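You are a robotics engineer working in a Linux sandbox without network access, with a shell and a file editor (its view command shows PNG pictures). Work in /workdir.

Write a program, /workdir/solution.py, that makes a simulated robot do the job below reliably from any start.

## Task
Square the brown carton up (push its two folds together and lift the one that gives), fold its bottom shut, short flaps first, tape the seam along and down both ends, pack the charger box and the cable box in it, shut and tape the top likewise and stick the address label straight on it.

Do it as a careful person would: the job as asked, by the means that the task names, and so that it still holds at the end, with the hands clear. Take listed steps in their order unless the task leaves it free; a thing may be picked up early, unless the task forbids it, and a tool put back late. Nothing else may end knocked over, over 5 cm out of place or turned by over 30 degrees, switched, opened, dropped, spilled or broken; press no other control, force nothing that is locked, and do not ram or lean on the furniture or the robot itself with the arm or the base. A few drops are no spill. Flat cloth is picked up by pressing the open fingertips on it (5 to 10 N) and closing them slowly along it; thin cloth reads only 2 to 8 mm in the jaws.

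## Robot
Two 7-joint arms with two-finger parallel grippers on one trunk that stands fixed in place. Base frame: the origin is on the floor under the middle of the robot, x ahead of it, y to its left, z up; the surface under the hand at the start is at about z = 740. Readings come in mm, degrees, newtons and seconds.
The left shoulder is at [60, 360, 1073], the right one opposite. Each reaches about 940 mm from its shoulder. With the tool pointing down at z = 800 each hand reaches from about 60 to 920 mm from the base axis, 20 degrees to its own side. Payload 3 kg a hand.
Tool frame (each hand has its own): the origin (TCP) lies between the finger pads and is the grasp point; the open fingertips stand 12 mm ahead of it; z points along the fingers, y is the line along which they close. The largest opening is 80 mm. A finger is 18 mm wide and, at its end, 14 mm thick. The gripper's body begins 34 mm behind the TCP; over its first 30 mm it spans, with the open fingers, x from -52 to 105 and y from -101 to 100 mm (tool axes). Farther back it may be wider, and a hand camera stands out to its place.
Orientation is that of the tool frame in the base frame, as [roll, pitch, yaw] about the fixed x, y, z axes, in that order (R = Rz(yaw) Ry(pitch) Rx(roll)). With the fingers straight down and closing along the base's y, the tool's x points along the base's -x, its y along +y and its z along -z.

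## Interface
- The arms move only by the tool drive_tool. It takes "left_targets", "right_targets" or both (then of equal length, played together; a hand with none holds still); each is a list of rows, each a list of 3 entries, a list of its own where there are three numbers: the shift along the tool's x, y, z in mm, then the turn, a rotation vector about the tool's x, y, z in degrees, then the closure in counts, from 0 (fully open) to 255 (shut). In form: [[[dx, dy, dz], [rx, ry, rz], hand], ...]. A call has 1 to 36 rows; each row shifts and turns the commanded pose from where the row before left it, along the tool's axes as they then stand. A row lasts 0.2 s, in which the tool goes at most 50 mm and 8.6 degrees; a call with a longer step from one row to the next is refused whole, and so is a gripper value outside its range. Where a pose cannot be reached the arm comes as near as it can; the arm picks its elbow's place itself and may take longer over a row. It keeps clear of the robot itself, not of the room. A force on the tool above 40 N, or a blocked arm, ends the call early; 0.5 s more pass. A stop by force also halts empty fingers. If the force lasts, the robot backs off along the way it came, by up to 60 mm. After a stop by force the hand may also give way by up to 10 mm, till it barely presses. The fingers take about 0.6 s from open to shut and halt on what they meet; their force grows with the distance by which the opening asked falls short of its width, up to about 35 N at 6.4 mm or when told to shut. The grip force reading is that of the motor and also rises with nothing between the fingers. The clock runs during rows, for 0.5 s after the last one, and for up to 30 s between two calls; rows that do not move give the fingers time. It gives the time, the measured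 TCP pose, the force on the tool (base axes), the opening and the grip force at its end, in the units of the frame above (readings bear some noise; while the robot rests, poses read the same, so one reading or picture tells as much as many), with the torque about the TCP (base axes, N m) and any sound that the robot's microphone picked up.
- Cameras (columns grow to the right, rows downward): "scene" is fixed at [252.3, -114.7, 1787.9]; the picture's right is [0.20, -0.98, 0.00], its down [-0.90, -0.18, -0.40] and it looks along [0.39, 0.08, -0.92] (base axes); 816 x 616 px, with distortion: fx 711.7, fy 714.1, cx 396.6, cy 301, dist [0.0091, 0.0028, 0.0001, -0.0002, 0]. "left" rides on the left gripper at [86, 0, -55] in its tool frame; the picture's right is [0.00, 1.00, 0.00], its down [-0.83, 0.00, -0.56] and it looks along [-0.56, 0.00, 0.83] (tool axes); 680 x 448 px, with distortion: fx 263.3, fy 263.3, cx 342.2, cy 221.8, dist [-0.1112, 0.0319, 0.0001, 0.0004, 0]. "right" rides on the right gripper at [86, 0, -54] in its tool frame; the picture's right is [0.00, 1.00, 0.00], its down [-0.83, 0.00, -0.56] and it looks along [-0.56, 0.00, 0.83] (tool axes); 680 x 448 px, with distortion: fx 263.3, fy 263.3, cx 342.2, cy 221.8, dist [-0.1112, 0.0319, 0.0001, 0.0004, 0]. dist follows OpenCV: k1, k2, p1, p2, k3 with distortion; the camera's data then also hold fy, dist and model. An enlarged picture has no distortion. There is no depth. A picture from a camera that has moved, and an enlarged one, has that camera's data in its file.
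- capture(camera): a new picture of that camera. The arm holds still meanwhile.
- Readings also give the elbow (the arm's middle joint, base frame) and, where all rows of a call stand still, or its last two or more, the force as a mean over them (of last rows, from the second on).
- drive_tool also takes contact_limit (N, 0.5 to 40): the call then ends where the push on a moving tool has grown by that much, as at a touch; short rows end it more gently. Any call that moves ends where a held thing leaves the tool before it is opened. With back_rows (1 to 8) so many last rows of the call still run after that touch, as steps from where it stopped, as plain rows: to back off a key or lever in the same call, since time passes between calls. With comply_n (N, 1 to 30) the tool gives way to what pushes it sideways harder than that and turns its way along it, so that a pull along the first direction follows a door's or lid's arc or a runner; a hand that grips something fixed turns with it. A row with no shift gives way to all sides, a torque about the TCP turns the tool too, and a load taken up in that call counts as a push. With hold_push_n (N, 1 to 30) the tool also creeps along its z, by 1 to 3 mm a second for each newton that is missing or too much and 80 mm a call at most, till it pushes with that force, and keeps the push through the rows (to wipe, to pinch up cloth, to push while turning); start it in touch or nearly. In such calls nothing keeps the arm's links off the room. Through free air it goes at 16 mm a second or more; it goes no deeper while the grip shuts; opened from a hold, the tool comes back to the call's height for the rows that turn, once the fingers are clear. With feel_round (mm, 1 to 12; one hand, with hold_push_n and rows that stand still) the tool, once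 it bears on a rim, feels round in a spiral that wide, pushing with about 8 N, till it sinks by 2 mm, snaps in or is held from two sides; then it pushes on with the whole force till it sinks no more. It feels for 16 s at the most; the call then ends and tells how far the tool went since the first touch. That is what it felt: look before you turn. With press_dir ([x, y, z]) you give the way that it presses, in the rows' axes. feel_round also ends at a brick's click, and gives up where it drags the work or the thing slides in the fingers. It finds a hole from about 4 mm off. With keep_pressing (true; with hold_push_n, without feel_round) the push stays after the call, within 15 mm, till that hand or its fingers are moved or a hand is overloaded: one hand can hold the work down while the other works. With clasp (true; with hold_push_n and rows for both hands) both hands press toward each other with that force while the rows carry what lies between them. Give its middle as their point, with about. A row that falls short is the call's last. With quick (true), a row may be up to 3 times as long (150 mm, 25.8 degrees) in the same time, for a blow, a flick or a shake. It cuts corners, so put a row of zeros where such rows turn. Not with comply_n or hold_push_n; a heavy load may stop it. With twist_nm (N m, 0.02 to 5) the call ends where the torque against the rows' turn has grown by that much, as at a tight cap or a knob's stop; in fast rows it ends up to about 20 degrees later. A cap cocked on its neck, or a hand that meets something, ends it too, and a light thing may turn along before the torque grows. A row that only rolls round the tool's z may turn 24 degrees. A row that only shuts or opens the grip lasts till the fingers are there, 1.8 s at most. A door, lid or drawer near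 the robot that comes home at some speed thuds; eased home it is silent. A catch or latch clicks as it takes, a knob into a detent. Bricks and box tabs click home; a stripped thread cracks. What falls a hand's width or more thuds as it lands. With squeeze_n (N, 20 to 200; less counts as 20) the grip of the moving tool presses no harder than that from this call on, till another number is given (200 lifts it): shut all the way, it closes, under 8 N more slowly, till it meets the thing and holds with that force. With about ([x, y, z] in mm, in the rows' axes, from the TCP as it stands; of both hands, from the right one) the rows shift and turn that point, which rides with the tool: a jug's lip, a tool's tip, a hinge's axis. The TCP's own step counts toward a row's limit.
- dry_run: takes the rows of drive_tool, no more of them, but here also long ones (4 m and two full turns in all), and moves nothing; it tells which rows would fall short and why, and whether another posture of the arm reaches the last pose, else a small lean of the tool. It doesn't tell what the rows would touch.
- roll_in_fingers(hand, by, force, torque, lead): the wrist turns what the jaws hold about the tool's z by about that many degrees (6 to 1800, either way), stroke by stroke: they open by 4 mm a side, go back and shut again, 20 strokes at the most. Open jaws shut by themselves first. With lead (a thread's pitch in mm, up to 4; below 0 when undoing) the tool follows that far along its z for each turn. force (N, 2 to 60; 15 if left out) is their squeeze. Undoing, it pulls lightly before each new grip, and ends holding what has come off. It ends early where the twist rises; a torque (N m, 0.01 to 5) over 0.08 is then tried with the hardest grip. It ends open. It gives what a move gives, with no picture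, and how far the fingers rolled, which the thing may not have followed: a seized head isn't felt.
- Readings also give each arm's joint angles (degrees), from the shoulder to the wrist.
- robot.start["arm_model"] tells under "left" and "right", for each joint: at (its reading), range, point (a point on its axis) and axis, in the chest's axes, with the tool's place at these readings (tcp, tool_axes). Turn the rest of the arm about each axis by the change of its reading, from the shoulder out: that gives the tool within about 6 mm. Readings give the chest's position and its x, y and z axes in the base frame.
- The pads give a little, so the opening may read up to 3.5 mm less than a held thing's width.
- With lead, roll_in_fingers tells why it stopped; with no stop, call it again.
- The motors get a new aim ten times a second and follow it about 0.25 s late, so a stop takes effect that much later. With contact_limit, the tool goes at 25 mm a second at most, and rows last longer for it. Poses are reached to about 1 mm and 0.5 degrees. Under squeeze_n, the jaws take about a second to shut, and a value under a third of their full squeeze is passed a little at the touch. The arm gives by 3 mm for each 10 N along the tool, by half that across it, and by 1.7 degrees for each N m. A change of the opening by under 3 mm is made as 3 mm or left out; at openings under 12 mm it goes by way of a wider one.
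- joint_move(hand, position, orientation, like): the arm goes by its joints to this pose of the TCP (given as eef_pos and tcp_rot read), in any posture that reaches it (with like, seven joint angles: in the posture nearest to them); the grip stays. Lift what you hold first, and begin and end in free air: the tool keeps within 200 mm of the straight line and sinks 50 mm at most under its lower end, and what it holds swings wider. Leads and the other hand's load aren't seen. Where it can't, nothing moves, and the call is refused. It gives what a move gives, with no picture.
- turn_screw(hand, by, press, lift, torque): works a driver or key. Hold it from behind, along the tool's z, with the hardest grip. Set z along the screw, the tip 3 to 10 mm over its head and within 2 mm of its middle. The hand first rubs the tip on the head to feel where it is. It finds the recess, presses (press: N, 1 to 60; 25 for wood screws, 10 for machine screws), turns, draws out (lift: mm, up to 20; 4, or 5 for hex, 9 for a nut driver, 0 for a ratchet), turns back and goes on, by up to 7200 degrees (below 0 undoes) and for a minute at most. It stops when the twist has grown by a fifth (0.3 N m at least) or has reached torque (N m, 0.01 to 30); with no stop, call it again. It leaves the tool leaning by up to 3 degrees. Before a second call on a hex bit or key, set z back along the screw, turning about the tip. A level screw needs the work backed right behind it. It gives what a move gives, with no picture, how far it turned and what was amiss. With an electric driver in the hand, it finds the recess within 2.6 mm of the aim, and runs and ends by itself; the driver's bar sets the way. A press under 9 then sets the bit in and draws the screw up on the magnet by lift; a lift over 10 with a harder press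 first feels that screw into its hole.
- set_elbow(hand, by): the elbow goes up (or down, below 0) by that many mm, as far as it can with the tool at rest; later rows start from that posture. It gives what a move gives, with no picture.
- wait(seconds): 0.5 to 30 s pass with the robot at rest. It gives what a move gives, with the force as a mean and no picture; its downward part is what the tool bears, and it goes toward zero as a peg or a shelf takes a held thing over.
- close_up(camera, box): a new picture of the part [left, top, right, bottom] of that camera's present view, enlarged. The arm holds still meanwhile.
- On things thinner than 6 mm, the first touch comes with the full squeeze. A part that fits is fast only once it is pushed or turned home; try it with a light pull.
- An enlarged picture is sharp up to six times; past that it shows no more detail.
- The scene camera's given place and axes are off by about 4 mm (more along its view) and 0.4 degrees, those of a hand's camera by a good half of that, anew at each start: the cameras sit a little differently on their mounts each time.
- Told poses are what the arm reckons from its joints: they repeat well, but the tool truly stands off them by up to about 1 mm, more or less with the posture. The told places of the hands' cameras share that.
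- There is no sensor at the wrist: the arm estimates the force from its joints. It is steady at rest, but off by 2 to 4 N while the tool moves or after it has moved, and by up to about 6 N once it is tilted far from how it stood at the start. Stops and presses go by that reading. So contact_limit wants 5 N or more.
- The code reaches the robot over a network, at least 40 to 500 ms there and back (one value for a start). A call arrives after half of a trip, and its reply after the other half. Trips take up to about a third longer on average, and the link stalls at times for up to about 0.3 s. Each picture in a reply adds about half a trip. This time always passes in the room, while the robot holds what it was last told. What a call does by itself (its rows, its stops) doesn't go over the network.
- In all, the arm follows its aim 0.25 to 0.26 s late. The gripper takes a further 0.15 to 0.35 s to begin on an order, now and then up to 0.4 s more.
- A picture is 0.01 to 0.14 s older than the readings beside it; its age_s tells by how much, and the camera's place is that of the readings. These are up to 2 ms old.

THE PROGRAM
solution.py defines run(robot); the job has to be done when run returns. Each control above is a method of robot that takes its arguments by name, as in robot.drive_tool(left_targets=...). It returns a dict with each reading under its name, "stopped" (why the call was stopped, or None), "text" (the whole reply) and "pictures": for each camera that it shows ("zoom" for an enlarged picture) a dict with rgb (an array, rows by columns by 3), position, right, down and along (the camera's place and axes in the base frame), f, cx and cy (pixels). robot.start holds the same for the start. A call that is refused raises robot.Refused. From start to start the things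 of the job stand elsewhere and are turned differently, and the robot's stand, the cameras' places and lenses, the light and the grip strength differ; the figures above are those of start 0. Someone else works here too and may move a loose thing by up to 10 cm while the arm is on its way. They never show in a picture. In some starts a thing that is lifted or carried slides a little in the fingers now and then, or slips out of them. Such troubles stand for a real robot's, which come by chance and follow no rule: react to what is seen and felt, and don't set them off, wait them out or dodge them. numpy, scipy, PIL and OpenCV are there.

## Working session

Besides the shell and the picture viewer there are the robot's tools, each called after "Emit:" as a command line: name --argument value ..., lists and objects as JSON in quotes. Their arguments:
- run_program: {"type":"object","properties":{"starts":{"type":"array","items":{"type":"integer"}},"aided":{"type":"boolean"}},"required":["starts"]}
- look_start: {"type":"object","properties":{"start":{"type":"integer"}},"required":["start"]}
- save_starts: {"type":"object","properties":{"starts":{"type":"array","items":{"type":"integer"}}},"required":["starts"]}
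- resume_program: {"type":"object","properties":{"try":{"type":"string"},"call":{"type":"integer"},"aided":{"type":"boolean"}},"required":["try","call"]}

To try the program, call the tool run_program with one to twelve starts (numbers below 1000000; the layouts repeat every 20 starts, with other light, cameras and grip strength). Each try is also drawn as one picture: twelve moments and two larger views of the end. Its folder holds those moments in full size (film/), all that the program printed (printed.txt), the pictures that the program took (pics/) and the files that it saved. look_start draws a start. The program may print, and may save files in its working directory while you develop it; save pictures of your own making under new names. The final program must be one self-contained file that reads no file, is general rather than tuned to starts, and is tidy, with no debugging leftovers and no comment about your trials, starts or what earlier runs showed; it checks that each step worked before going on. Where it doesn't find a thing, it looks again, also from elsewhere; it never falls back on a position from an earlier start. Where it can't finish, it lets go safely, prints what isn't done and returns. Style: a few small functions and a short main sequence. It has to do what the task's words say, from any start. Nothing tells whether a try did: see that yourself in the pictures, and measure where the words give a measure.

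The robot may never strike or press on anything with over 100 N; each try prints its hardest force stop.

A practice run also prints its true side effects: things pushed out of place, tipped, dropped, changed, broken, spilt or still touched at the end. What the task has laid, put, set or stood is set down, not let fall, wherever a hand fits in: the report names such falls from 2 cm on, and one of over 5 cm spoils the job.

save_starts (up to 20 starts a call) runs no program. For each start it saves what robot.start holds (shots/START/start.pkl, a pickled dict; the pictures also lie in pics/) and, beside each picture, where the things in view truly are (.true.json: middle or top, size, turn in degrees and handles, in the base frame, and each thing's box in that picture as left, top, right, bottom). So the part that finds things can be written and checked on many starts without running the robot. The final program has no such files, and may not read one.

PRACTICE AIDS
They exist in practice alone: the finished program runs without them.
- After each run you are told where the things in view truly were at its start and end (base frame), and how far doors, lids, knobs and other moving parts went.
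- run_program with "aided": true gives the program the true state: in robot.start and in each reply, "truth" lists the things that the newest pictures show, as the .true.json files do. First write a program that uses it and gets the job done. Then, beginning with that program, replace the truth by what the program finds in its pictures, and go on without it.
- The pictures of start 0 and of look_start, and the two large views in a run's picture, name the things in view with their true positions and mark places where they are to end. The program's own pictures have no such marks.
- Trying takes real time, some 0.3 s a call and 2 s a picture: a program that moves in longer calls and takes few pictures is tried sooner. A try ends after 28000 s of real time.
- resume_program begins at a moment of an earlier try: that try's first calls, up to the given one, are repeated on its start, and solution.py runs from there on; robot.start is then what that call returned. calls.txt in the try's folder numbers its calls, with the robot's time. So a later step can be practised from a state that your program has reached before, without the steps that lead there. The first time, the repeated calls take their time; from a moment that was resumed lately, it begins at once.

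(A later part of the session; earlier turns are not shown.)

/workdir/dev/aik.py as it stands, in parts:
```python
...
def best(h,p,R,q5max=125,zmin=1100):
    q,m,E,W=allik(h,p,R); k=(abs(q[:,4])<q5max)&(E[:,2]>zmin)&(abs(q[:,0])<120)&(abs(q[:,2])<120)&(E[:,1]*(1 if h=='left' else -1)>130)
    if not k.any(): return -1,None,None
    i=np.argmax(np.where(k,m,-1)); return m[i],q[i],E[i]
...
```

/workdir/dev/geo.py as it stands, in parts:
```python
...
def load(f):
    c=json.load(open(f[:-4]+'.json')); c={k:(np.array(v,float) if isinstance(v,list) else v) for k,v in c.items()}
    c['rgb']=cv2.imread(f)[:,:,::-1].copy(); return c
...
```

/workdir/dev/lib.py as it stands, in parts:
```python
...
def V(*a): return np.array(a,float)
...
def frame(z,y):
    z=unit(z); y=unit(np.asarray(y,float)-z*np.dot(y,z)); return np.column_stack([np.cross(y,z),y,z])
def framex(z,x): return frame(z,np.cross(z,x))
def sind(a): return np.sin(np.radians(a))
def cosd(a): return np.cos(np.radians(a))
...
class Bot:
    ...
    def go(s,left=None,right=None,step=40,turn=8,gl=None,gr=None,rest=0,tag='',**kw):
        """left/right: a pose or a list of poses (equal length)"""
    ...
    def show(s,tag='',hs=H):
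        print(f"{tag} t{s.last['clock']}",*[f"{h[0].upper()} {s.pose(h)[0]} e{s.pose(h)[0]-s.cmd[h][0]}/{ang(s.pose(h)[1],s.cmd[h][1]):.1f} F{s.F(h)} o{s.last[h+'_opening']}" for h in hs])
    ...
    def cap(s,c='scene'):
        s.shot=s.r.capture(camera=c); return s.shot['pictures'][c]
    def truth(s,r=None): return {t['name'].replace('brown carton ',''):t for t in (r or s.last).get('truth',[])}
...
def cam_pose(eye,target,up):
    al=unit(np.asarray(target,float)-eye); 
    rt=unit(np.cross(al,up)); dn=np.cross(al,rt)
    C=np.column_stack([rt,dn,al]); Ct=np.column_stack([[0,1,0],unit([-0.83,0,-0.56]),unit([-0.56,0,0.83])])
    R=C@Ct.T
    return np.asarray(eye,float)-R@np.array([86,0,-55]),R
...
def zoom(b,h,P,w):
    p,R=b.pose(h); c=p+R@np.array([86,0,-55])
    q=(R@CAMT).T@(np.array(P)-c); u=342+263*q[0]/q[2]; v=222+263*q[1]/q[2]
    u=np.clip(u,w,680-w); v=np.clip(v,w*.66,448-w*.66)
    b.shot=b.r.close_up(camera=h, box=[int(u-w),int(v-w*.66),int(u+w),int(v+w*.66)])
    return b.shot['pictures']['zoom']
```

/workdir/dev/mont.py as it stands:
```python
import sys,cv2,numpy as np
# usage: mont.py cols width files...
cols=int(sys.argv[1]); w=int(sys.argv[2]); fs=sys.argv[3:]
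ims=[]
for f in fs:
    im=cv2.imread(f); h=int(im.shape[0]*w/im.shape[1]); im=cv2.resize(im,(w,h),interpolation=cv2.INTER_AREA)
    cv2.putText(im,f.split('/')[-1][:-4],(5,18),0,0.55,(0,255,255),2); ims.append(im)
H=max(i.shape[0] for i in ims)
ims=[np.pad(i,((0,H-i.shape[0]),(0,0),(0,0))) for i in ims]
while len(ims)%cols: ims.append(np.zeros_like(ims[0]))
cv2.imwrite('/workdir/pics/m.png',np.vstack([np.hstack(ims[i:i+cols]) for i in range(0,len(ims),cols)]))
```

View /workdir/pics/m.png

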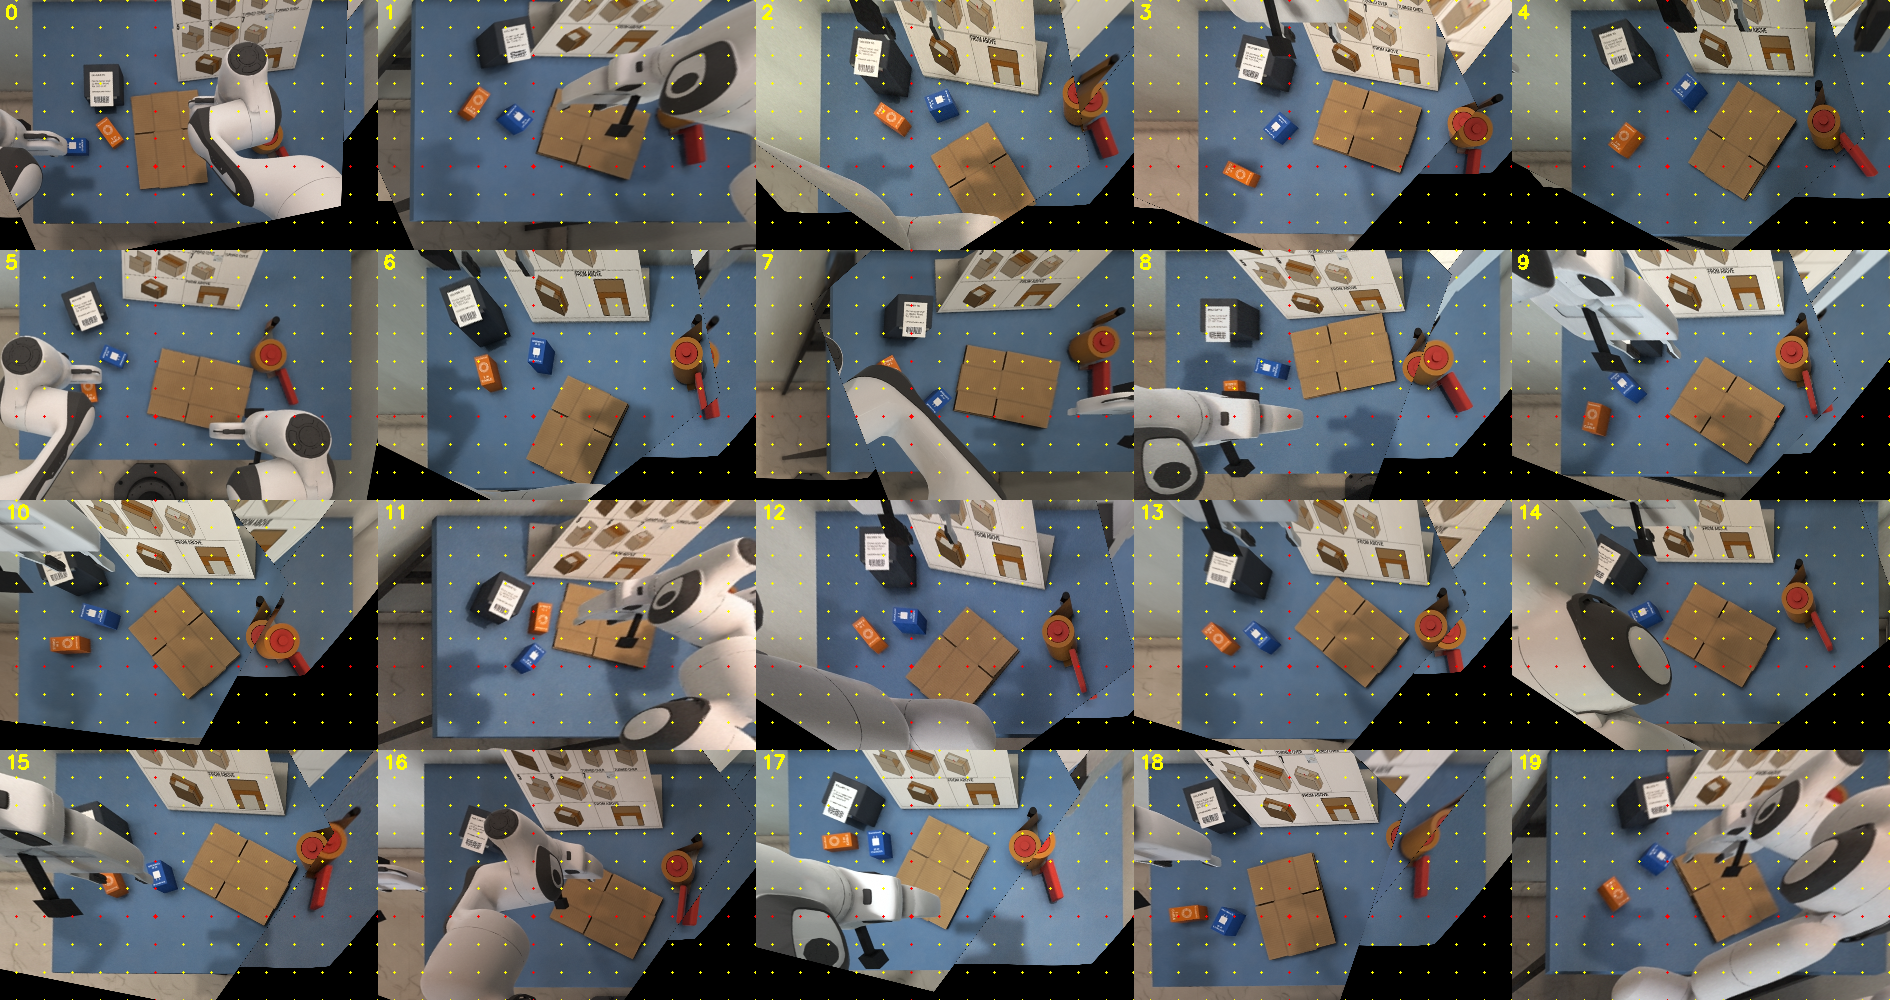

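```bash
cd /workdir; ls runs/*/pics/*zoom.png | head -40; ls shots/9/pics; python - <<'EOF'
import json
for t in json.load(open('/workdir/shots/9/pics/000_scene.true.json')):
    if 'label' in t['name'] or 'leaflet' in t['name'] or 'box' in t['name']: print(t)
EOF
```

```text
runs/002_start15/pics/001_zoom.png
runs/002_start15/pics/002_zoom.png
runs/003_start15/pics/001_zoom.png
runs/003_start15/pics/002_zoom.png
runs/003_start15/pics/006_zoom.png
runs/003_start15/pics/007_zoom.png
runs/004_start15/pics/003_zoom.png
runs/004_start15/pics/006_zoom.png
runs/004_start15/pics/008_zoom.png
runs/004_start15/pics/010_zoom.png
runs/004_start15/pics/011_zoom.png
runs/005_start15/pics/006_zoom.png
runs/005_start15/pics/008_zoom.png
runs/005_start15/pics/011_zoom.png
runs/005_start15/pics/013_zoom.png
runs/014_start9/pics/013_zoom.png
runs/014_start9/pics/015_zoom.png
runs/014_start9/pics/017_zoom.png
runs/014_start9/pics/020_zoom.png
runs/014_start9/pics/022_zoom.png
runs/014_start9/pics/026_zoom.png
runs/014_start9/pics/029_zoom.png
runs/014_start9/pics/031_zoom.png
runs/015_start9/pics/015_zoom.png
runs/015_start9/pics/019_zoom.png
runs/015_start9/pics/025_zoom.png
runs/015_start9/pics/029_zoom.png
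runs/015_start9/pics/035_zoom.png
runs/015_start9/pics/039_zoom.png
runs/015_start9/pics/045_zoom.png
runs/015_start9/pics/049_zoom.png
runs/024_start9/pics/004_zoom.png
runs/024_start9/pics/006_zoom.png
runs/024_start9/pics/009_zoom.png
runs/031_start9/pics/102_zoom.png
runs/031_start9/pics/105_zoom.png
runs/031_start9/pics/107_zoom.png
runs/031_start9/pics/110_zoom.png
runs/031_start9/pics/112_zoom.png
runs/032_start9/pics/102_zoom.png
000_left.json
000_left.png
000_left.true.json
000_right.json
000_right.png
000_right.true.json
000_scene.json
000_scene.png
000_scene.true.jsonTraceback (most recent call last):
  File "<stdin>", line 3, in <module>
TypeError: string indices must be integers, not 'str'
```

```bash
cd /workdir; python dev/mont.py 3 620 runs/002_start15/pics/001_zoom.png runs/003_start15/pics/00[267]_zoom.png runs/004_start15/pics/00[36]_zoom.png; python - <<'EOF'
import json
d=json.load(open('/workdir/shots/9/pics/000_scene.true.json'))
for k,v in d.items():
    if isinstance(v,list):
        for t in v:
            if isinstance(t,dict) and any(w in t['name'] for w in ('label','leaflet','box')): print(t)
EOF
```

```text
{'name': 'charger box', 'centre': [603.0, 125.0, 758.0], 'size': [52.0, 85.0, 36.0], 'yaw': 133.0, 'tilt': 0, 'foot_top_z': [740.0, 776.0], 'box': [257, 223, 305, 278]}
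{'name': 'cable box', 'centre': [490.0, 240.0, 753.0], 'size': [48.0, 100.0, 26.0], 'yaw': -102.0, 'tilt': 0, 'foot_top_z': [740.0, 766.0], 'box': [131, 226, 211, 276]}
{'name': 'address label', 'centre': [748.0, 83.0, 815.0], 'size': [76.0, 114.0, 0.0], 'yaw': -93.0, 'tilt': 0, 'foot_top_z': [814.0, 816.0], 'box': [355, 204, 369, 214]}
```

View /workdir/pics/m.png

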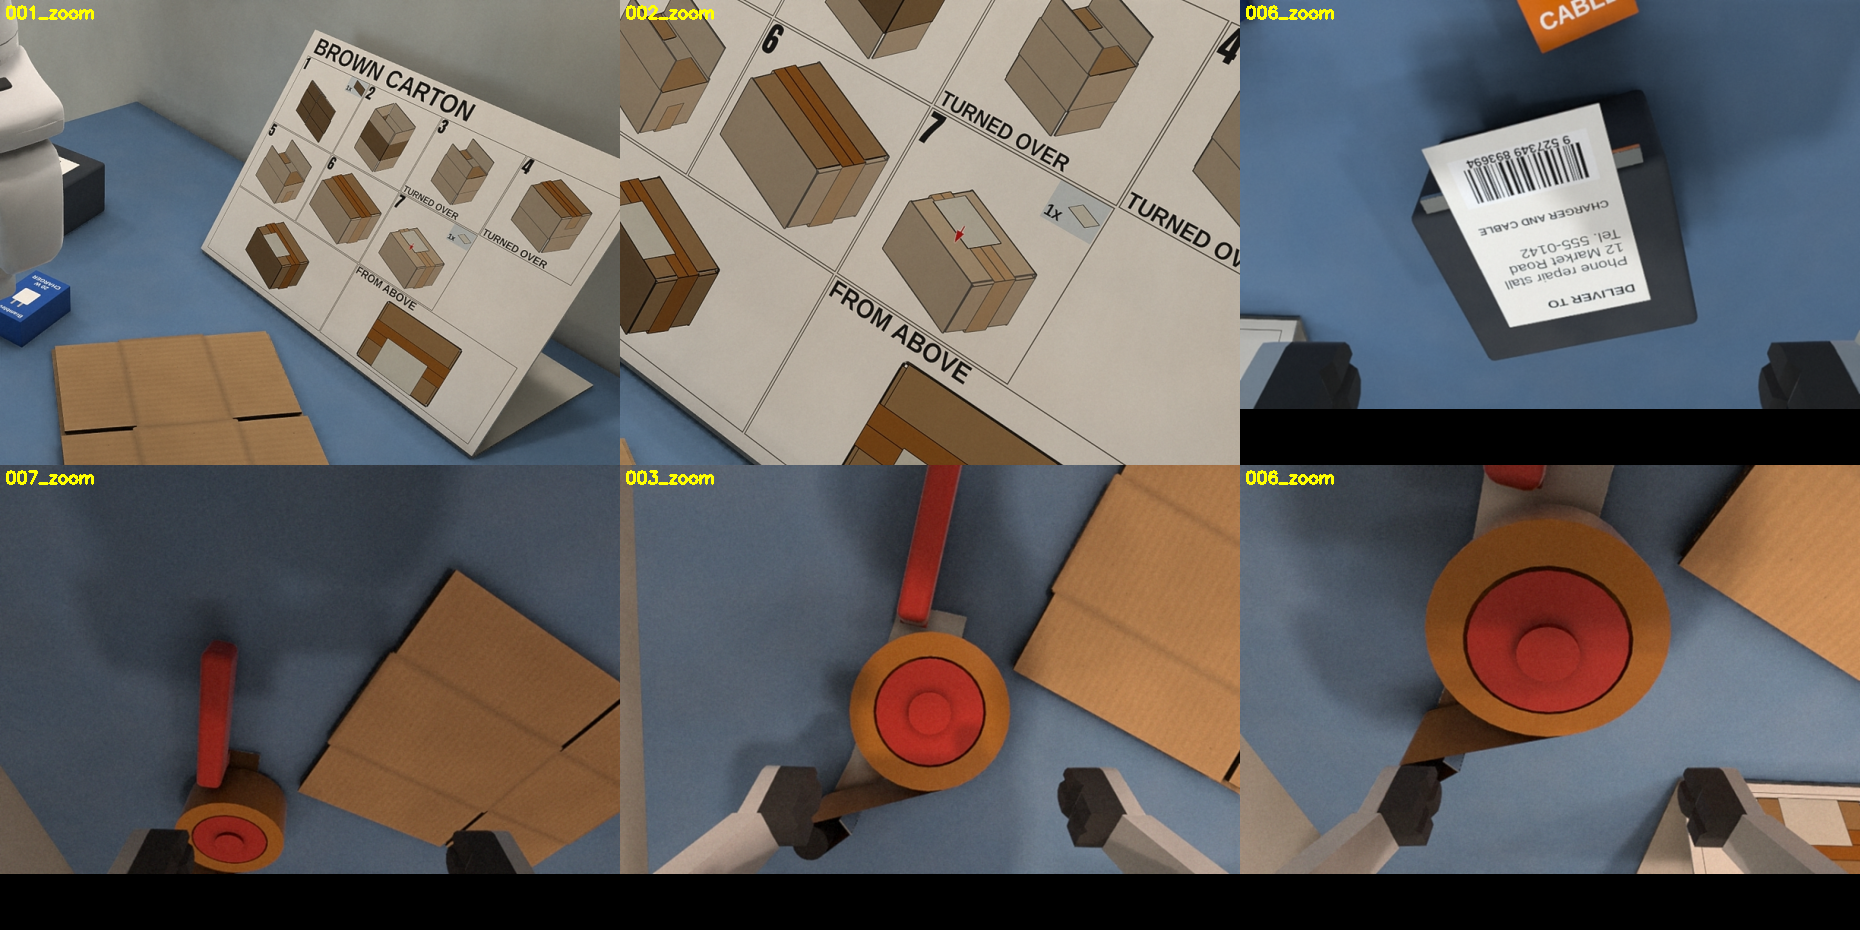

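```bash
cd /workdir/dev; cat > t2.py <<'EOF'
from lib import *
from aik import *
L=[(745,169,-89),(876,153,-79),(775,77,-97),(795,62,-104),(810,75,-72),(857,233,-69),(804,49,-93),(748,83,-93),(801,230,-70),(700,161,-116),(798,35,-90),(808,165,-121),(860,173,-113),(748,156,-74)]
for h in ('left','right'):
  for cam in (1,-1):
    for dn in (32,45):
      o=[]
      for x,y,yaw in L:
        e=V(cosd(yaw+90),sind(yaw+90),0); P=V(x,y,815)-47*e; z=e*cosd(dn)-Z*sind(dn)
        R=framex(z,cam*np.cross(Z,e)); m,q,E=best(h,P,R,q5max=160,zmin=1000); o.append(int(m))
      print(h,'cam',cam,dn,o,q,E)
EOF
python t2.py
```

```text
left cam 1 32 [19, 43, 21, 14, 47, 48, 37, 25, 51, 4, 47, 20, 17, 53] [  50.3   45.   -31.7  105.9 -110.6   21.2   65.5] [ 267.7  177.5 1246.9]
left cam 1 45 [39, 43, 48, 46, 48, 48, 48, 48, 55, 26, 47, 35, 34, 59] [   7.9   39.5   12.9  106.9 -104.    30.4   35.5] [ 318.2  305.7 1265.5]
left cam -1 32 [19, 43, 21, 14, 47, 48, 37, 25, 51, 6, 47, 24, 20, 53] [  50.3   45.   -31.7  105.9 -110.6   21.2 -114.5] [ 267.7  177.5 1246.9]
left cam -1 45 [39, 37, 48, 44, 48, 46, 46, 48, 55, 27, 46, 50, 43, 59] [   7.9   39.5   12.9  106.9 -104.    30.4 -144.5] [ 318.2  305.7 1265.5]
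right cam 1 32 [36, -1, 41, 37, 37, -1, 41, 45, 13, 20, 43, -1, -1, 40] [  34.2   58.8    4.4   73.7 -116.    21.6 -144.5] [ 315.3 -178.8 1166.2]
right cam 1 45 [36, -1, 42, 39, 29, -1, 37, 45, 0, 30, 39, -1, -1, 30] [  34.2   58.9    2.2   74.5  -78.8   15.2 -179. ] [ 317.1 -181.3 1165.8]
right cam -1 32 [36, -1, 41, 37, 37, -1, 41, 45, 13, 20, 43, -1, -1, 40] [  34.2   58.8    4.4   73.7 -116.    21.6   35.5] [ 315.3 -178.8 1166.2]
right cam -1 45 [37, -1, 42, 39, 38, -1, 41, 46, 12, 30, 43, -1, -1, 40] [ 38.4  58.8  -4.   74.9 -72.8  12.2  -0.5] [ 308.9 -170.2 1166.2]
```

```bash
cd /workdir; cat > dev/e4.py <<'EOF'
def run(robot):
    b=Bot(robot); b.quiet=True
    t=b.truth()['address label']; e=V(cosd(t['yaw']+90),sind(t['yaw']+90),0); s=np.cross(Z,e); E=V(*t['centre'])-57*e
    dn=36; z=e*cosd(dn)-Z*sind(dn); R=framex(z,s); P=E+e*18-z*12
    def snap(tag,Q,w=70):
        zoom(b,'right',Q,w); t=b.truth(b.shot).get('address label'); b.show(tag,['left']); print('   ',t and [t[k] for k in ('centre','yaw','tilt','size','foot_top_z')])
    b.go(left=[(P-z*60+Z*150,frame(-Z,R[:,1]*1)) ,(P-z*60+Z*100,R),(P-z*50,R)],right=[cam_pose(E-s*230+Z*110-e*60,E,Z)]*3,gl=30); snap('pre',E,50)
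    b.go(left=(P,R),step=10,rest=1); snap('at',E,50)
    b.go(gl=0,rest=4); snap('shut',E,50)
    b.go(left=(P-e*30+Z*5,R),step=5,rest=1); snap('30',E)
    b.go(left=(P-e*70+Z*15,R),step=5,rest=1); snap('70',E-e*30)
    b.go(left=(P-e*110+Z*40,R),step=10,rest=1); snap('110',E-e*60)
    b.go(left=(P-e*110+Z*100,R),step=10,rest=1); snap('up',E-e*60+Z*50,100); b.cap('left')
EOF
cat dev/lib.py dev/sq.py dev/st.py dev/e4.py > solution.py
```

```text
(no output)
```

Emit:
run_program --starts '[18]' --aided true

```text
start 18: the program ran to its end; ended at 23 s after 15 calls; force stops 0; side effects: pc label is still touched; picture: runs/034_start18/film.png
truly, at the start (base frame, mm): charger box middle [480.0, 192.0, 758.0], turned -118.0 degrees; brown carton inside top [592.0, 42.0, 813.0], turned -166.0 degrees; cable box middle [508.0, 335.0, 753.0], turned -173.0 degrees; address label middle [836.0, 187.0, 815.0], turned -73.0 degrees; brown carton back top flap middle [488.0, -119.0, 751.0], turned to 0.0 degrees (shut 90.0, open 0.0); brown carton back wall middle [467.0, -36.0, 751.0], turned to 178.0 degrees (shut 90.0, open 0.0); brown carton right top flap middle [458.0, -123.0, 744.0], turned to -0.0 degrees (shut 90.0, open 0.0); brown carton front top flap middle [624.0, -85.0, 742.0], turned to 0.0 degrees (shut 90.0, open 0.0); brown carton left top flap middle [652.0, -74.0, 748.0], turned to 0.0 degrees (shut 90.0, open 0.0); brown carton right wall middle [438.0, -43.0, 744.0], turned to 2.0 degrees (shut 90.0, open 0.0); brown carton left wall middle [632.0, 6.0, 748.0], turned to 2.0 degrees (shut 90.0, open 0.0); brown carton back bottom flap middle [446.0, 48.0, 751.0], turned to 0.0 degrees (shut 90.0, open 0.0); brown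 carton right bottom flap middle [418.0, 37.0, 744.0], turned to -0.0 degrees (shut 90.0, open 0.0); brown carton front bottom flap middle [582.0, 82.0, 742.0], turned to 0.0 degrees (shut 90.0, open 0.0); brown carton left bottom flap middle [612.0, 86.0, 748.0], turned to 0.0 degrees (shut 90.0, open 0.0)
truly, at the end (base frame, mm): brown carton middle [603.0, -2.0, 742.0], turned -166.0 degrees; charger box middle [480.0, 192.0, 758.0], turned -118.0 degrees; brown carton inside top [592.0, 42.0, 813.0], turned -166.0 degrees; cable box middle [508.0, 335.0, 753.0], turned -173.0 degrees; address label middle [723.0, 153.0, 879.0], turned -73.0 degrees; brown carton left top flap middle [652.0, -74.0, 748.0], turned to 0.0 degrees (shut 90.0, open 0.0); brown carton left wall middle [632.0, 6.0, 748.0], turned to 2.0 degrees (shut 90.0, open 0.0); leaflet middle [946.0, -117.0, 873.0], turned -89.0 degrees; brown carton left bottom flap middle [612.0, 86.0, 748.0], turned to 0.0 degrees (shut 90.0, open 0.0); brown carton front bottom flap middle [582.0, 82.0, 742.0], turned to 0.0 degrees (shut 90.0, open 0.0); label feeder middle [861.0, 195.0, 777.0], turned -73.0 degrees; brown carton back bottom flap middle [446.0, 48.0, 751.0], turned to 0.0 degrees (shut 90.0, open 0.0); brown carton back wall middle [467.0, -36.0, 751.0], turned to 178.0 degrees (shut 90.0, open 0.0); red tape gun middle [716.0, -436.0, 769.0], turned -3.0 degrees
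truly, parts that move: brown carton back top flap turns from 90 (shut) to 0 (open) degrees: 0 at the start, 0 to 0 on the way, 0 at the end; brown carton back wall turns from 90 (shut) to 0 (open) degrees: 178 at the start, 178 to 178 on the way, 178 at the end; brown carton right top flap turns from 90 (shut) to 0 (open) degrees: -0 at the start, -0 to -0 on the way, -0 at the end; brown carton front top flap turns from 90 (shut) to 0 (open) degrees: 0 at the start, 0 to 0 on the way, 0 at the end; brown carton left top flap turns from 90 (shut) to 0 (open) degrees: 0 at the start, 0 to 0 on the way, 0 at the end; brown carton right wall turns from 90 (shut) to 0 (open) degrees: 2 at the start, 2 to 2 on the way, 2 at the end; brown carton left wall turns from 90 (shut) to 0 (open) degrees: 2 at the start, 2 to 2 on the way, 2 at the end; brown carton back bottom flap turns from 90 (shut) to 0 (open) degrees: 0 at the start, 0 to 0 on the way, 0 at the end
pre t6.0 L [750.8 161.2 851.8] e[0.1 0.3 0.4]/0.2 F[-1.4 -2.1 -0.7] o29.8
    [[836.0, 187.0, 815.0], -73.0, 0, [76.0, 114.0, 0.0], [814.0, 816.0]]
at t8.5 L [789.2 173.2 821.7] e[-0.2  0.4 -0.4]/0.1 F[ 0.2 -3.2  0.2] o29.8
    [[836.0, 187.0, 815.0], -73.0, 0, [76.0, 114.0, 0.0], [814.0, 816.0]]
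shut t11.1 L [791.2 172.6 834.3] e[ 1.8 -0.2 12.2]/1.7 F[-3.8 -3.4 20.2] o0.7
    [[839.0, 188.0, 825.0], -72.0, 0, [76.0, 114.0, 0.0], [815.0, 836.0]]
30 t13.9 L [761.  164.7 827.1] e[0.3 0.7 0. ]/0.2 F[ 0.  -2.5  0.2] o0.2
    [[803.0, 178.0, 828.0], -73.0, 44, [76.0, 114.0, 0.0], [802.0, 854.0]]
70 t17.2 L [722.7 152.3 837. ] e[ 0.2  0.  -0.1]/0.1 F[ 0.3 -2.5 -0.8] o0.2
    [[774.0, 169.0, 823.0], -73.0, 0, [76.0, 114.0, 0.0], [811.0, 835.0]]
110 t19.6 L [684.5 141.3 861. ] e[ 0.3  0.7 -1.1]/0.1 F[ 1.4 -3.7 -0.6] o0.2
    [[724.0, 154.0, 819.0], -73.0, 48, [76.0, 114.0, 0.0], [778.0, 859.0]]
up t22.3 L [684.1 140.9 921.6] e[-0.1  0.3 -0.5]/0.1 F[ 0.5 -2.4 -3.1] o0.2
    [[723.0, 153.0, 879.0], -73.0, 48, [76.0, 114.0, 0.0], [838.0, 920.0]]
```

```bash
cd /workdir; python dev/mont.py 4 470 runs/034_start18/pics/*zoom.png runs/034_start18/pics/*left.png
```

```text
(no output)
```

View /workdir/pics/m.png

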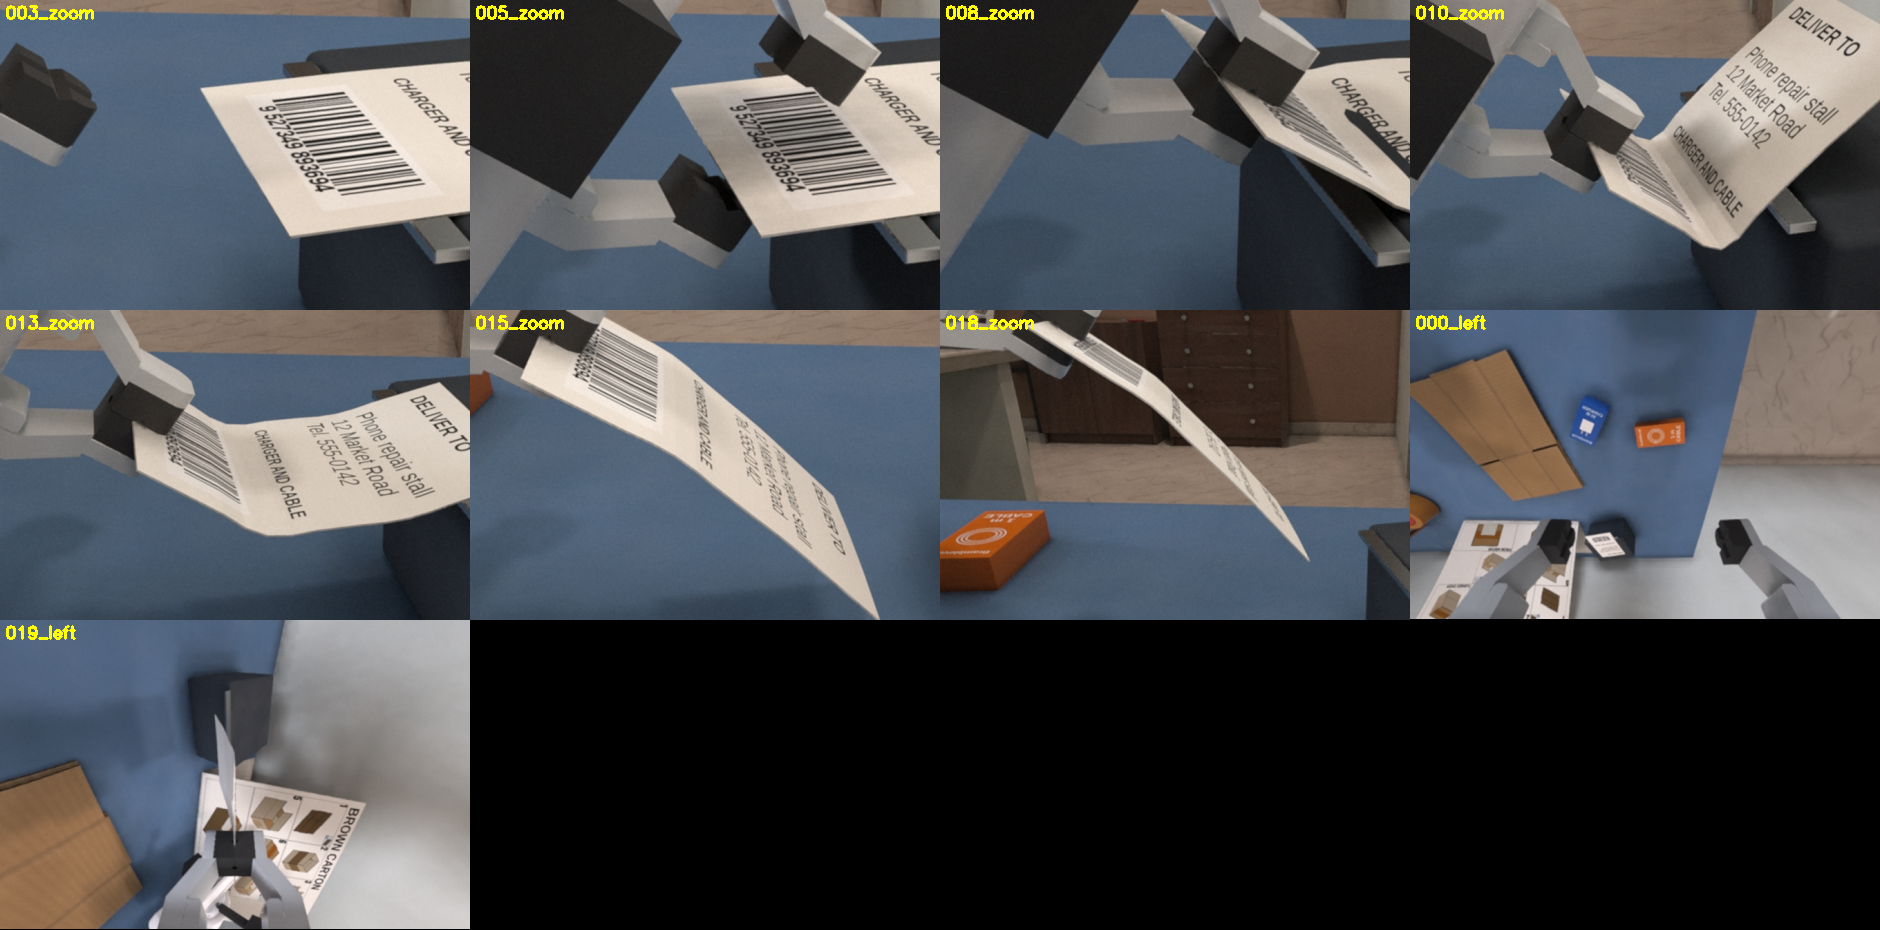

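```bash
cd /workdir
cat > dev/e4.py <<'EOF'
def run(robot):
    b=Bot(robot); b.quiet=True; b.grip['left']=255
    e=V(cosd(14),sind(14),0); s=np.cross(Z,e); E=V(530,-30,752.5)
    def L(along,up,dn):
        z=e*cosd(dn)-Z*sind(dn); return E+e*along+Z*up-z*32,framex(z,s)
    def snap(tag,Q,w=70):
        zoom(b,'right',Q,w); t=b.truth(b.shot).get('address label'); b.show(tag,['left']); print('   ',t and [t[k] for k in ('centre','yaw','tilt','size','foot_top_z')])
    M=E+e*60+Z*25
    b.go(left=[L(66,150,40),L(66,75,40)],right=[cam_pose(M-s*280+Z*110,M,Z)]*2); snap('pre',M)
    b.go(left=L(64,55,42),step=5,rest=1); snap('touch',M)
    b.go(left=L(48,30,55),step=5,rest=1); snap('half',M)
    b.go(left=L(38,3,62),step=5,rest=1); snap('down',M)
    b.go(gl=14,rest=4); snap('open',M)
    p,R=b.cmd['left']; b.go(left=(p-e*25+Z*5,R),step=5,rest=1); snap('back',M)
    b.go(left=(p-e*50+Z*5,R),step=5,rest=1); snap('back',M)
    b.go(left=(p-e*50+Z*100,R),step=15,rest=1); snap('up',M)
EOF
cat dev/lib.py dev/sq.py dev/st.py dev/e4.py > solution.py; tail -3 runs/034_start18/calls.txt | cut -c1-200
```

```text
13 22.3 s drive_tool
14 22.6 s close_up
15 23.1 s capture
```

Emit:
resume_program --try "034_start18" --call 15 --aided true

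```text
start 18: the program crashed; ended at 25 s after 1 calls; force stops 0; side effects: pc label is still touched; picture: runs/035_start18/film.png
truly, at the start (base frame, mm): charger box middle [480.0, 192.0, 758.0], turned -118.0 degrees; brown carton inside top [592.0, 42.0, 813.0], turned -166.0 degrees; cable box middle [508.0, 335.0, 753.0], turned -173.0 degrees; address label middle [836.0, 187.0, 815.0], turned -73.0 degrees; brown carton back top flap middle [488.0, -119.0, 751.0], turned to 0.0 degrees (shut 90.0, open 0.0); brown carton back wall middle [467.0, -36.0, 751.0], turned to 178.0 degrees (shut 90.0, open 0.0); brown carton right top flap middle [458.0, -123.0, 744.0], turned to -0.0 degrees (shut 90.0, open 0.0); brown carton front top flap middle [624.0, -85.0, 742.0], turned to 0.0 degrees (shut 90.0, open 0.0); brown carton left top flap middle [652.0, -74.0, 748.0], turned to 0.0 degrees (shut 90.0, open 0.0); brown carton right wall middle [438.0, -43.0, 744.0], turned to 2.0 degrees (shut 90.0, open 0.0); brown carton left wall middle [632.0, 6.0, 748.0], turned to 2.0 degrees (shut 90.0, open 0.0); brown carton back bottom flap middle [446.0, 48.0, 751.0], turned to 0.0 degrees (shut 90.0, open 0.0); brown carton right bottom flap middle [418.0, 37.0, 744.0], turned to -0.0 degrees (shut 90.0, open 0.0); brown carton front bottom flap middle [582.0, 82.0, 742.0], turned to 0.0 degrees (shut 90.0, open 0.0); brown carton left bottom flap middle [612.0, 86.0, 748.0], turned to 0.0 degrees (shut 90.0, open 0.0)
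truly, at the end (base frame, mm): brown carton middle [603.0, -2.0, 742.0], turned -166.0 degrees; charger box middle [480.0, 192.0, 758.0], turned -118.0 degrees; brown carton inside top [592.0, 42.0, 813.0], turned -166.0 degrees; cable box middle [508.0, 335.0, 753.0], turned -173.0 degrees; address label middle [641.0, 37.0, 878.0], turned -75.0 degrees; brown carton left top flap middle [652.0, -74.0, 748.0], turned to 0.0 degrees (shut 90.0, open 0.0); brown carton front top flap middle [624.0, -85.0, 742.0], turned to 0.0 degrees (shut 90.0, open 0.0); brown carton left wall middle [632.0, 6.0, 748.0], turned to 2.0 degrees (shut 90.0, open 0.0); brown carton left bottom flap middle [612.0, 86.0, 748.0], turned to 0.0 degrees (shut 90.0, open 0.0); brown carton front bottom flap middle [582.0, 82.0, 742.0], turned to 0.0 degrees (shut 90.0, open 0.0); brown carton back top flap middle [488.0, -119.0, 751.0], turned to 0.0 degrees (shut 90.0, open 0.0); brown carton back wall middle [467.0, -36.0, 751.0], turned to 178.0 degrees (shut 90.0, open 0.0); brown carton back bottom flap middle [446.0, 48.0, 751.0], turned to 0.0 degrees (shut 90.0, open 0.0); brown carton right top flap middle [458.0, -123.0, 744.0], turned to -0.0 degrees (shut 90.0, open 0.0); leaflet middle [946.0, -117.0, 873.0], turned -89.0 degrees; label feeder middle [861.0, 195.0, 777.0], turned -73.0 degrees
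truly, parts that move: brown carton back top flap turns from 90 (shut) to 0 (open) degrees: 0 at the start, 0 to 0 on the way, 0 at the end; brown carton back wall turns from 90 (shut) to 0 (open) degrees: 178 at the start, 178 to 178 on the way, 178 at the end; brown carton right top flap turns from 90 (shut) to 0 (open) degrees: -0 at the start, -0 to -0 on the way, -0 at the end; brown carton front top flap turns from 90 (shut) to 0 (open) degrees: 0 at the start, 0 to 0 on the way, 0 at the end; brown carton left top flap turns from 90 (shut) to 0 (open) degrees: 0 at the start, 0 to 0 on the way, 0 at the end; brown carton right wall turns from 90 (shut) to 0 (open) degrees: 2 at the start, 2 to 2 on the way, 2 at the end; brown carton left wall turns from 90 (shut) to 0 (open) degrees: 2 at the start, 2 to 2 on the way, 2 at the end; brown carton back bottom flap turns from 90 (shut) to 0 (open) degrees: 0 at the start, 0 to 0 on the way, 0 at the end
   !! the right wrist leant on something, up to 39 N | stopped in row 7 (right hand): the arm was blocked; the commanded pose is now the measured one
FAIL t25.3 L [601.8  24.1 922.8] e[0. 0. 0.]/0.0 F[-0.1 -3.6 -1.5] o0.2 R [ 683.  -148.8  829.9] e[0. 0. 0.]/0.0 F[ 0.1 -2.2 -1.5] o79.9
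[ 64.7  24.2 -30.6 119.9 -79.4  27.9  34. ] [-13.6  67.9  17.4  78.9  73.6  96.   37.3]
Traceback (most recent call last):
  File "solution.py", line 207, in run
    b.go(left=[L(66,150,40),L(66,75,40)],right=[cam_pose(M-s*280+Z*110,M,Z)]*2); snap('pre',M)
    ~~~~^^^^^^^^^^^^^^^^^^^^^^^^^^^^^^^^^^^^^^^^^^^^^^^^^^^^^^^^^^^^^^^^^^^^^^^
  File "solution.py", line 60, in go
    if s.strict and 'contact_limit' not in kw: s.show('FAIL'); print(s.q('left'),s.q('right')); raise SystemError('stop')
                                                                                                ^^^^^^^^^^^^^^^^^^^^^^^^^
SystemError: stop
```

```bash
cd /workdir; sed -i 's/right=\[cam_pose(M-s\*280+Z\*110,M,Z)\]\*2/right=[cam_pose(M-s*280+Z*200,M,Z)]*2/' dev/e4.py; cat dev/lib.py dev/sq.py dev/st.py dev/e4.py > solution.py
```

```text
(no output)
```

Emit:
resume_program --try "034_start18" --call 15 --aided true

```text
start 18: the program ran to its end; ended at 45 s after 16 calls; force stops 0; side effects: pc label is still touched; picture: runs/036_start18/film.png
truly, at the start (base frame, mm): charger box middle [480.0, 192.0, 758.0], turned -118.0 degrees; brown carton inside top [592.0, 42.0, 813.0], turned -166.0 degrees; cable box middle [508.0, 335.0, 753.0], turned -173.0 degrees; address label middle [836.0, 187.0, 815.0], turned -73.0 degrees; brown carton back top flap middle [488.0, -119.0, 751.0], turned to 0.0 degrees (shut 90.0, open 0.0); brown carton back wall middle [467.0, -36.0, 751.0], turned to 178.0 degrees (shut 90.0, open 0.0); brown carton right top flap middle [458.0, -123.0, 744.0], turned to -0.0 degrees (shut 90.0, open 0.0); brown carton front top flap middle [624.0, -85.0, 742.0], turned to 0.0 degrees (shut 90.0, open 0.0); brown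 carton left top flap middle [652.0, -74.0, 748.0], turned to 0.0 degrees (shut 90.0, open 0.0); brown carton right wall middle [438.0, -43.0, 744.0], turned to 2.0 degrees (shut 90.0, open 0.0); brown carton left wall middle [632.0, 6.0, 748.0], turned to 2.0 degrees (shut 90.0, open 0.0); brown carton back bottom flap middle [446.0, 48.0, 751.0], turned to 0.0 degrees (shut 90.0, open 0.0); brown carton right bottom flap middle [418.0, 37.0, 744.0], turned to -0.0 degrees (shut 90.0, open 0.0); brown carton front bottom flap middle [582.0, 82.0, 742.0], turned to 0.0 degrees (shut 90.0, open 0.0); brown carton left bottom flap middle [612.0, 86.0, 748.0], turned to 0.0 degrees (shut 90.0, open 0.0)
truly, at the end (base frame, mm): brown carton middle [536.0, -15.0, 841.0], turned -161.0 degrees; address label middle [539.0, -25.0, 860.0], turned -71.0 degrees; brown carton left wall middle [558.0, -8.0, 863.0], turned to 4.4 degrees (shut 90.0, open 0.0); brown carton front top flap middle [564.0, -97.0, 841.0], turned to 0.0 degrees (shut 90.0, open 0.0); brown carton left top flap middle [584.0, -86.0, 863.0], turned to 0.0 degrees (shut 90.0, open 0.0); brown carton front bottom flap middle [508.0, 67.0, 841.0], turned to 0.1 degrees (shut 90.0, open 0.0); brown carton left bottom flap middle [531.0, 70.0, 863.0], turned to 0.0 degrees (shut 90.0, open 0.0); brown carton back wall middle [412.0, -57.0, 791.0], turned to 175.6 degrees (shut 90.0, open 0.0); brown carton back top flap middle [440.0, -139.0, 791.0], turned to 0.0 degrees (shut 90.0, open 0.0); brown carton back bottom flap middle [384.0, 24.0, 791.0], turned to 0.0 degrees (shut 90.0, open 0.0); brown carton right top flap middle [417.0, -143.0, 768.0], turned to 0.0 degrees (shut 90.0, open 0.0); leaflet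 middle [946.0, -117.0, 873.0], turned -89.0 degrees; label feeder middle [861.0, 195.0, 777.0], turned -73.0 degrees
truly, parts that move: brown carton back top flap turns from 90 (shut) to 0 (open) degrees: 0 at the start, 0 to 0 on the way, 0 at the end; brown carton back wall turns from 90 (shut) to 0 (open) degrees: 178 at the start, 175.6 to 178 on the way, 175.6 at the end; brown carton right top flap turns from 90 (shut) to 0 (open) degrees: -0 at the start, -0 to -0 on the way, 0 at the end; brown carton front top flap turns from 90 (shut) to 0 (open) degrees: 0 at the start, 0 to 0 on the way, 0 at the end; brown carton left top flap turns from 90 (shut) to 0 (open) degrees: 0 at the start, 0 to 0 on the way, 0 at the end; brown carton right wall turns from 90 (shut) to 0 (open) degrees: 2 at the start, 2 to 2 on the way, 2 at the end; brown carton left wall turns from 90 (shut) to 0 (open) degrees: 2 at the start, 2 to 4.4 on the way, 4.4 at the end; brown carton back bottom flap turns from 90 (shut) to 0 (open) degrees: 0 at the start, 0 to 0 on the way, 0 at the end
pre t26.0 L [570.9 -20.8 847.6] e[ 0.6 -0.8 -0.5]/0.3 F[ 0.4 -1.7  0.1] o0.2
    [[608.0, -11.0, 803.0], -76.0, 51, [76.0, 114.0, 0.0], [761.0, 846.0]]
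touch t28.3 L [569.9 -20.7 829. ] e[ 0.9 -0.4  0.1]/0.2 F[-1.6 -2.4  0.1] o0.2
    [[611.0, -10.0, 788.0], -75.0, 44, [76.0, 114.0, 0.0], [749.0, 827.0]]
half t30.8 L [559.  -23.4 808.8] e[ 0.2 -0.6  0.1]/0.1 F[ 0.2 -2.3 -0.9] o0.2
    [[605.0, -12.0, 778.0], -76.0, 29, [76.0, 114.0, 0.0], [749.0, 807.0]]
down t33.5 L [554.2 -24.9 787.5] e[ 1.9 -0.5  3.7]/0.4 F[ 2.1 -1.   6.4] o0.2
    [[600.0, -13.0, 767.0], -75.0, 0, [76.0, 114.0, 0.0], [749.0, 786.0]]
open t36.5 L [554.4 -24.9 787.5] e[ 2.1 -0.5  3.7]/0.4 F[ 0.5 -1.8 -1. ] o14.2
    [[597.0, -14.0, 766.0], -75.0, 2, [76.0, 114.0, 0.0], [749.0, 783.0]]
back t39.2 L [528.6 -31.4 789.3] e[ 0.6 -0.9  0.5]/0.0 F[ 1.   0.5 -0.8] o14.2
    [[570.0, -19.0, 767.0], -73.0, 2, [76.0, 114.0, 0.0], [749.0, 784.0]]
back t41.6 L [504.6 -36.9 788.8] e[ 0.8 -0.4  0. ]/0.1 F[ 2.1 -0.2 -1.3] o14.2
    [[546.0, -22.0, 767.0], -71.0, 2, [76.0, 114.0, 0.0], [749.0, 784.0]]
up t44.5 L [504.8 -37.  883.2] e[ 1.  -0.5 -0.6]/0.1 F[ 0.3 -1.7 -3.9] o14.4
    [[539.0, -25.0, 860.0], -71.0, 23, [76.0, 114.0, 0.0], [841.0, 880.0]]
```

```bash
cd /workdir; python dev/mont.py 4 470 runs/036_start18/pics/*zoom.png
```

```text
(no output)
```

View /workdir/pics/m.png

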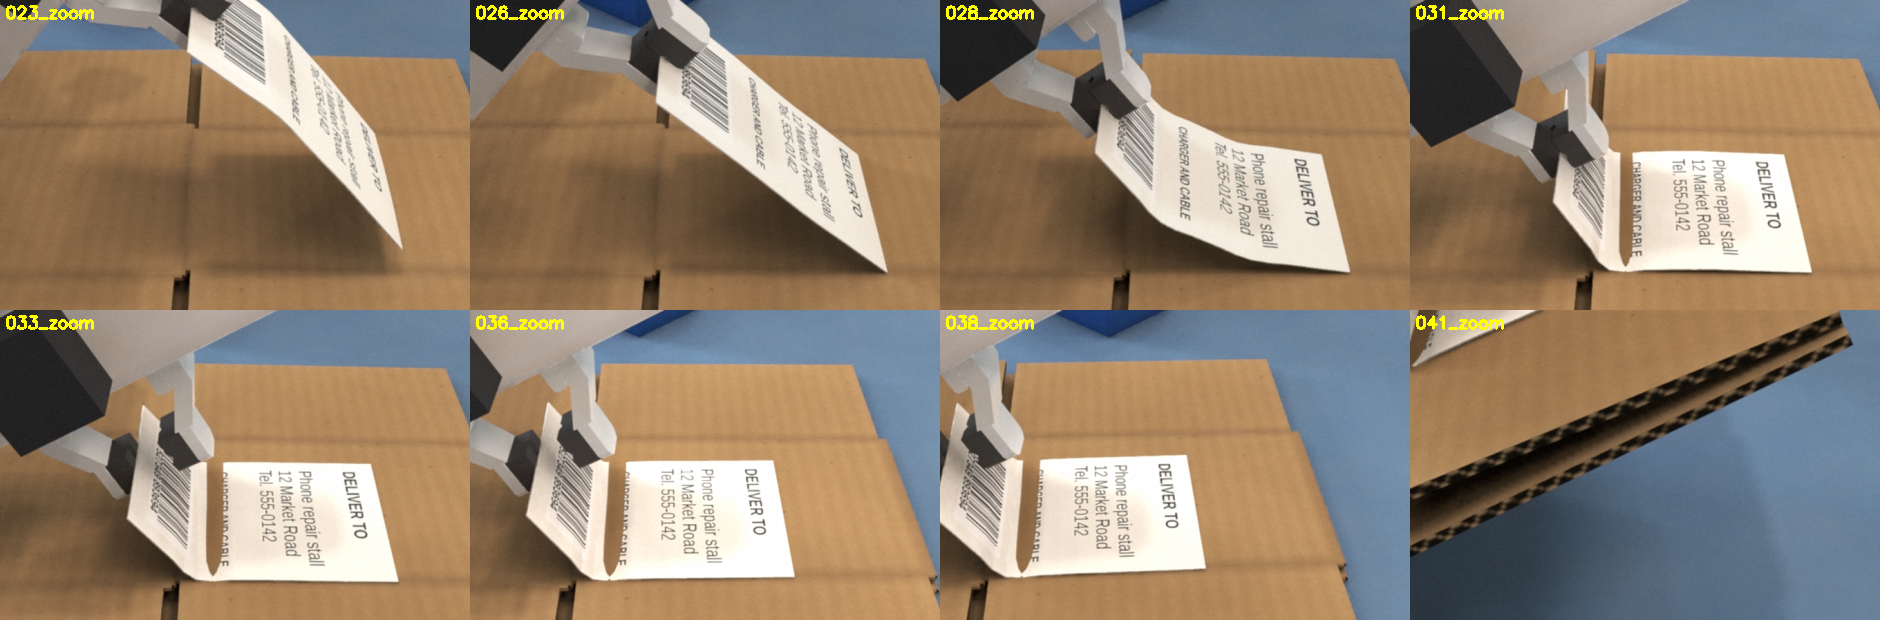

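```bash
cd /workdir; cat > dev/e4.py <<'EOF'
def run(robot):
    b=Bot(robot); b.quiet=True
    e=V(cosd(14),sind(14),0); s=np.cross(Z,e); E=V(530,-30,752.5)
    def snap(tag):
        b.cap('left'); t=b.truth(b.shot).get('address label'); b.show(tag); print('   ',t and [t[k] for k in ('centre','yaw','tilt','foot_top_z')],b.last['left_torque'])
    Q=E+e*150-s*90; Rr=framex(-Z*cosd(25)+s*sind(25),-s)
    b.go(right=[(Q+Z*60-Rr@V(9,0,12),Rr),(Q-Z*7-Rr@V(9,0,12),Rr)],gr=0,step=20,rest=1); snap('hold')
    p,R=b.cmd['left']
    for d in (6,12,18,30):
        b.go(left=(p-e*d+Z*3,R),step=3,rest=2); snap(f'back{d}')
    b.go(left=(p-e*50+Z*5,R),step=5,rest=1); snap('back')
    b.go(left=(p-e*50+Z*100,R),step=15,rest=1); snap('up'); b.r.close_up(camera='scene',box=[200,100,600,400])
EOF
cat dev/lib.py dev/sq.py dev/st.py dev/e4.py > solution.py; sed -n 15,32p runs/036_start18/calls.txt | cut -c1-200 | tr '\n' ';'
```

```text
15 23.1 s capture;16 26.0 s drive_tool;17 26.3 s close_up;18 28.3 s drive_tool;19 28.6 s close_up;20 30.8 s drive_tool;21 31.1 s close_up;22 33.5 s drive_tool;23 33.8 s close_up;24 36.5 s drive_tool;25 36.9 s close_up;26 39.2 s drive_tool;27 39.5 s close_up;28 41.6 s drive_tool;29 42.0 s close_up;30 44.5 s drive_tool;31 44.8 s close_up;
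```

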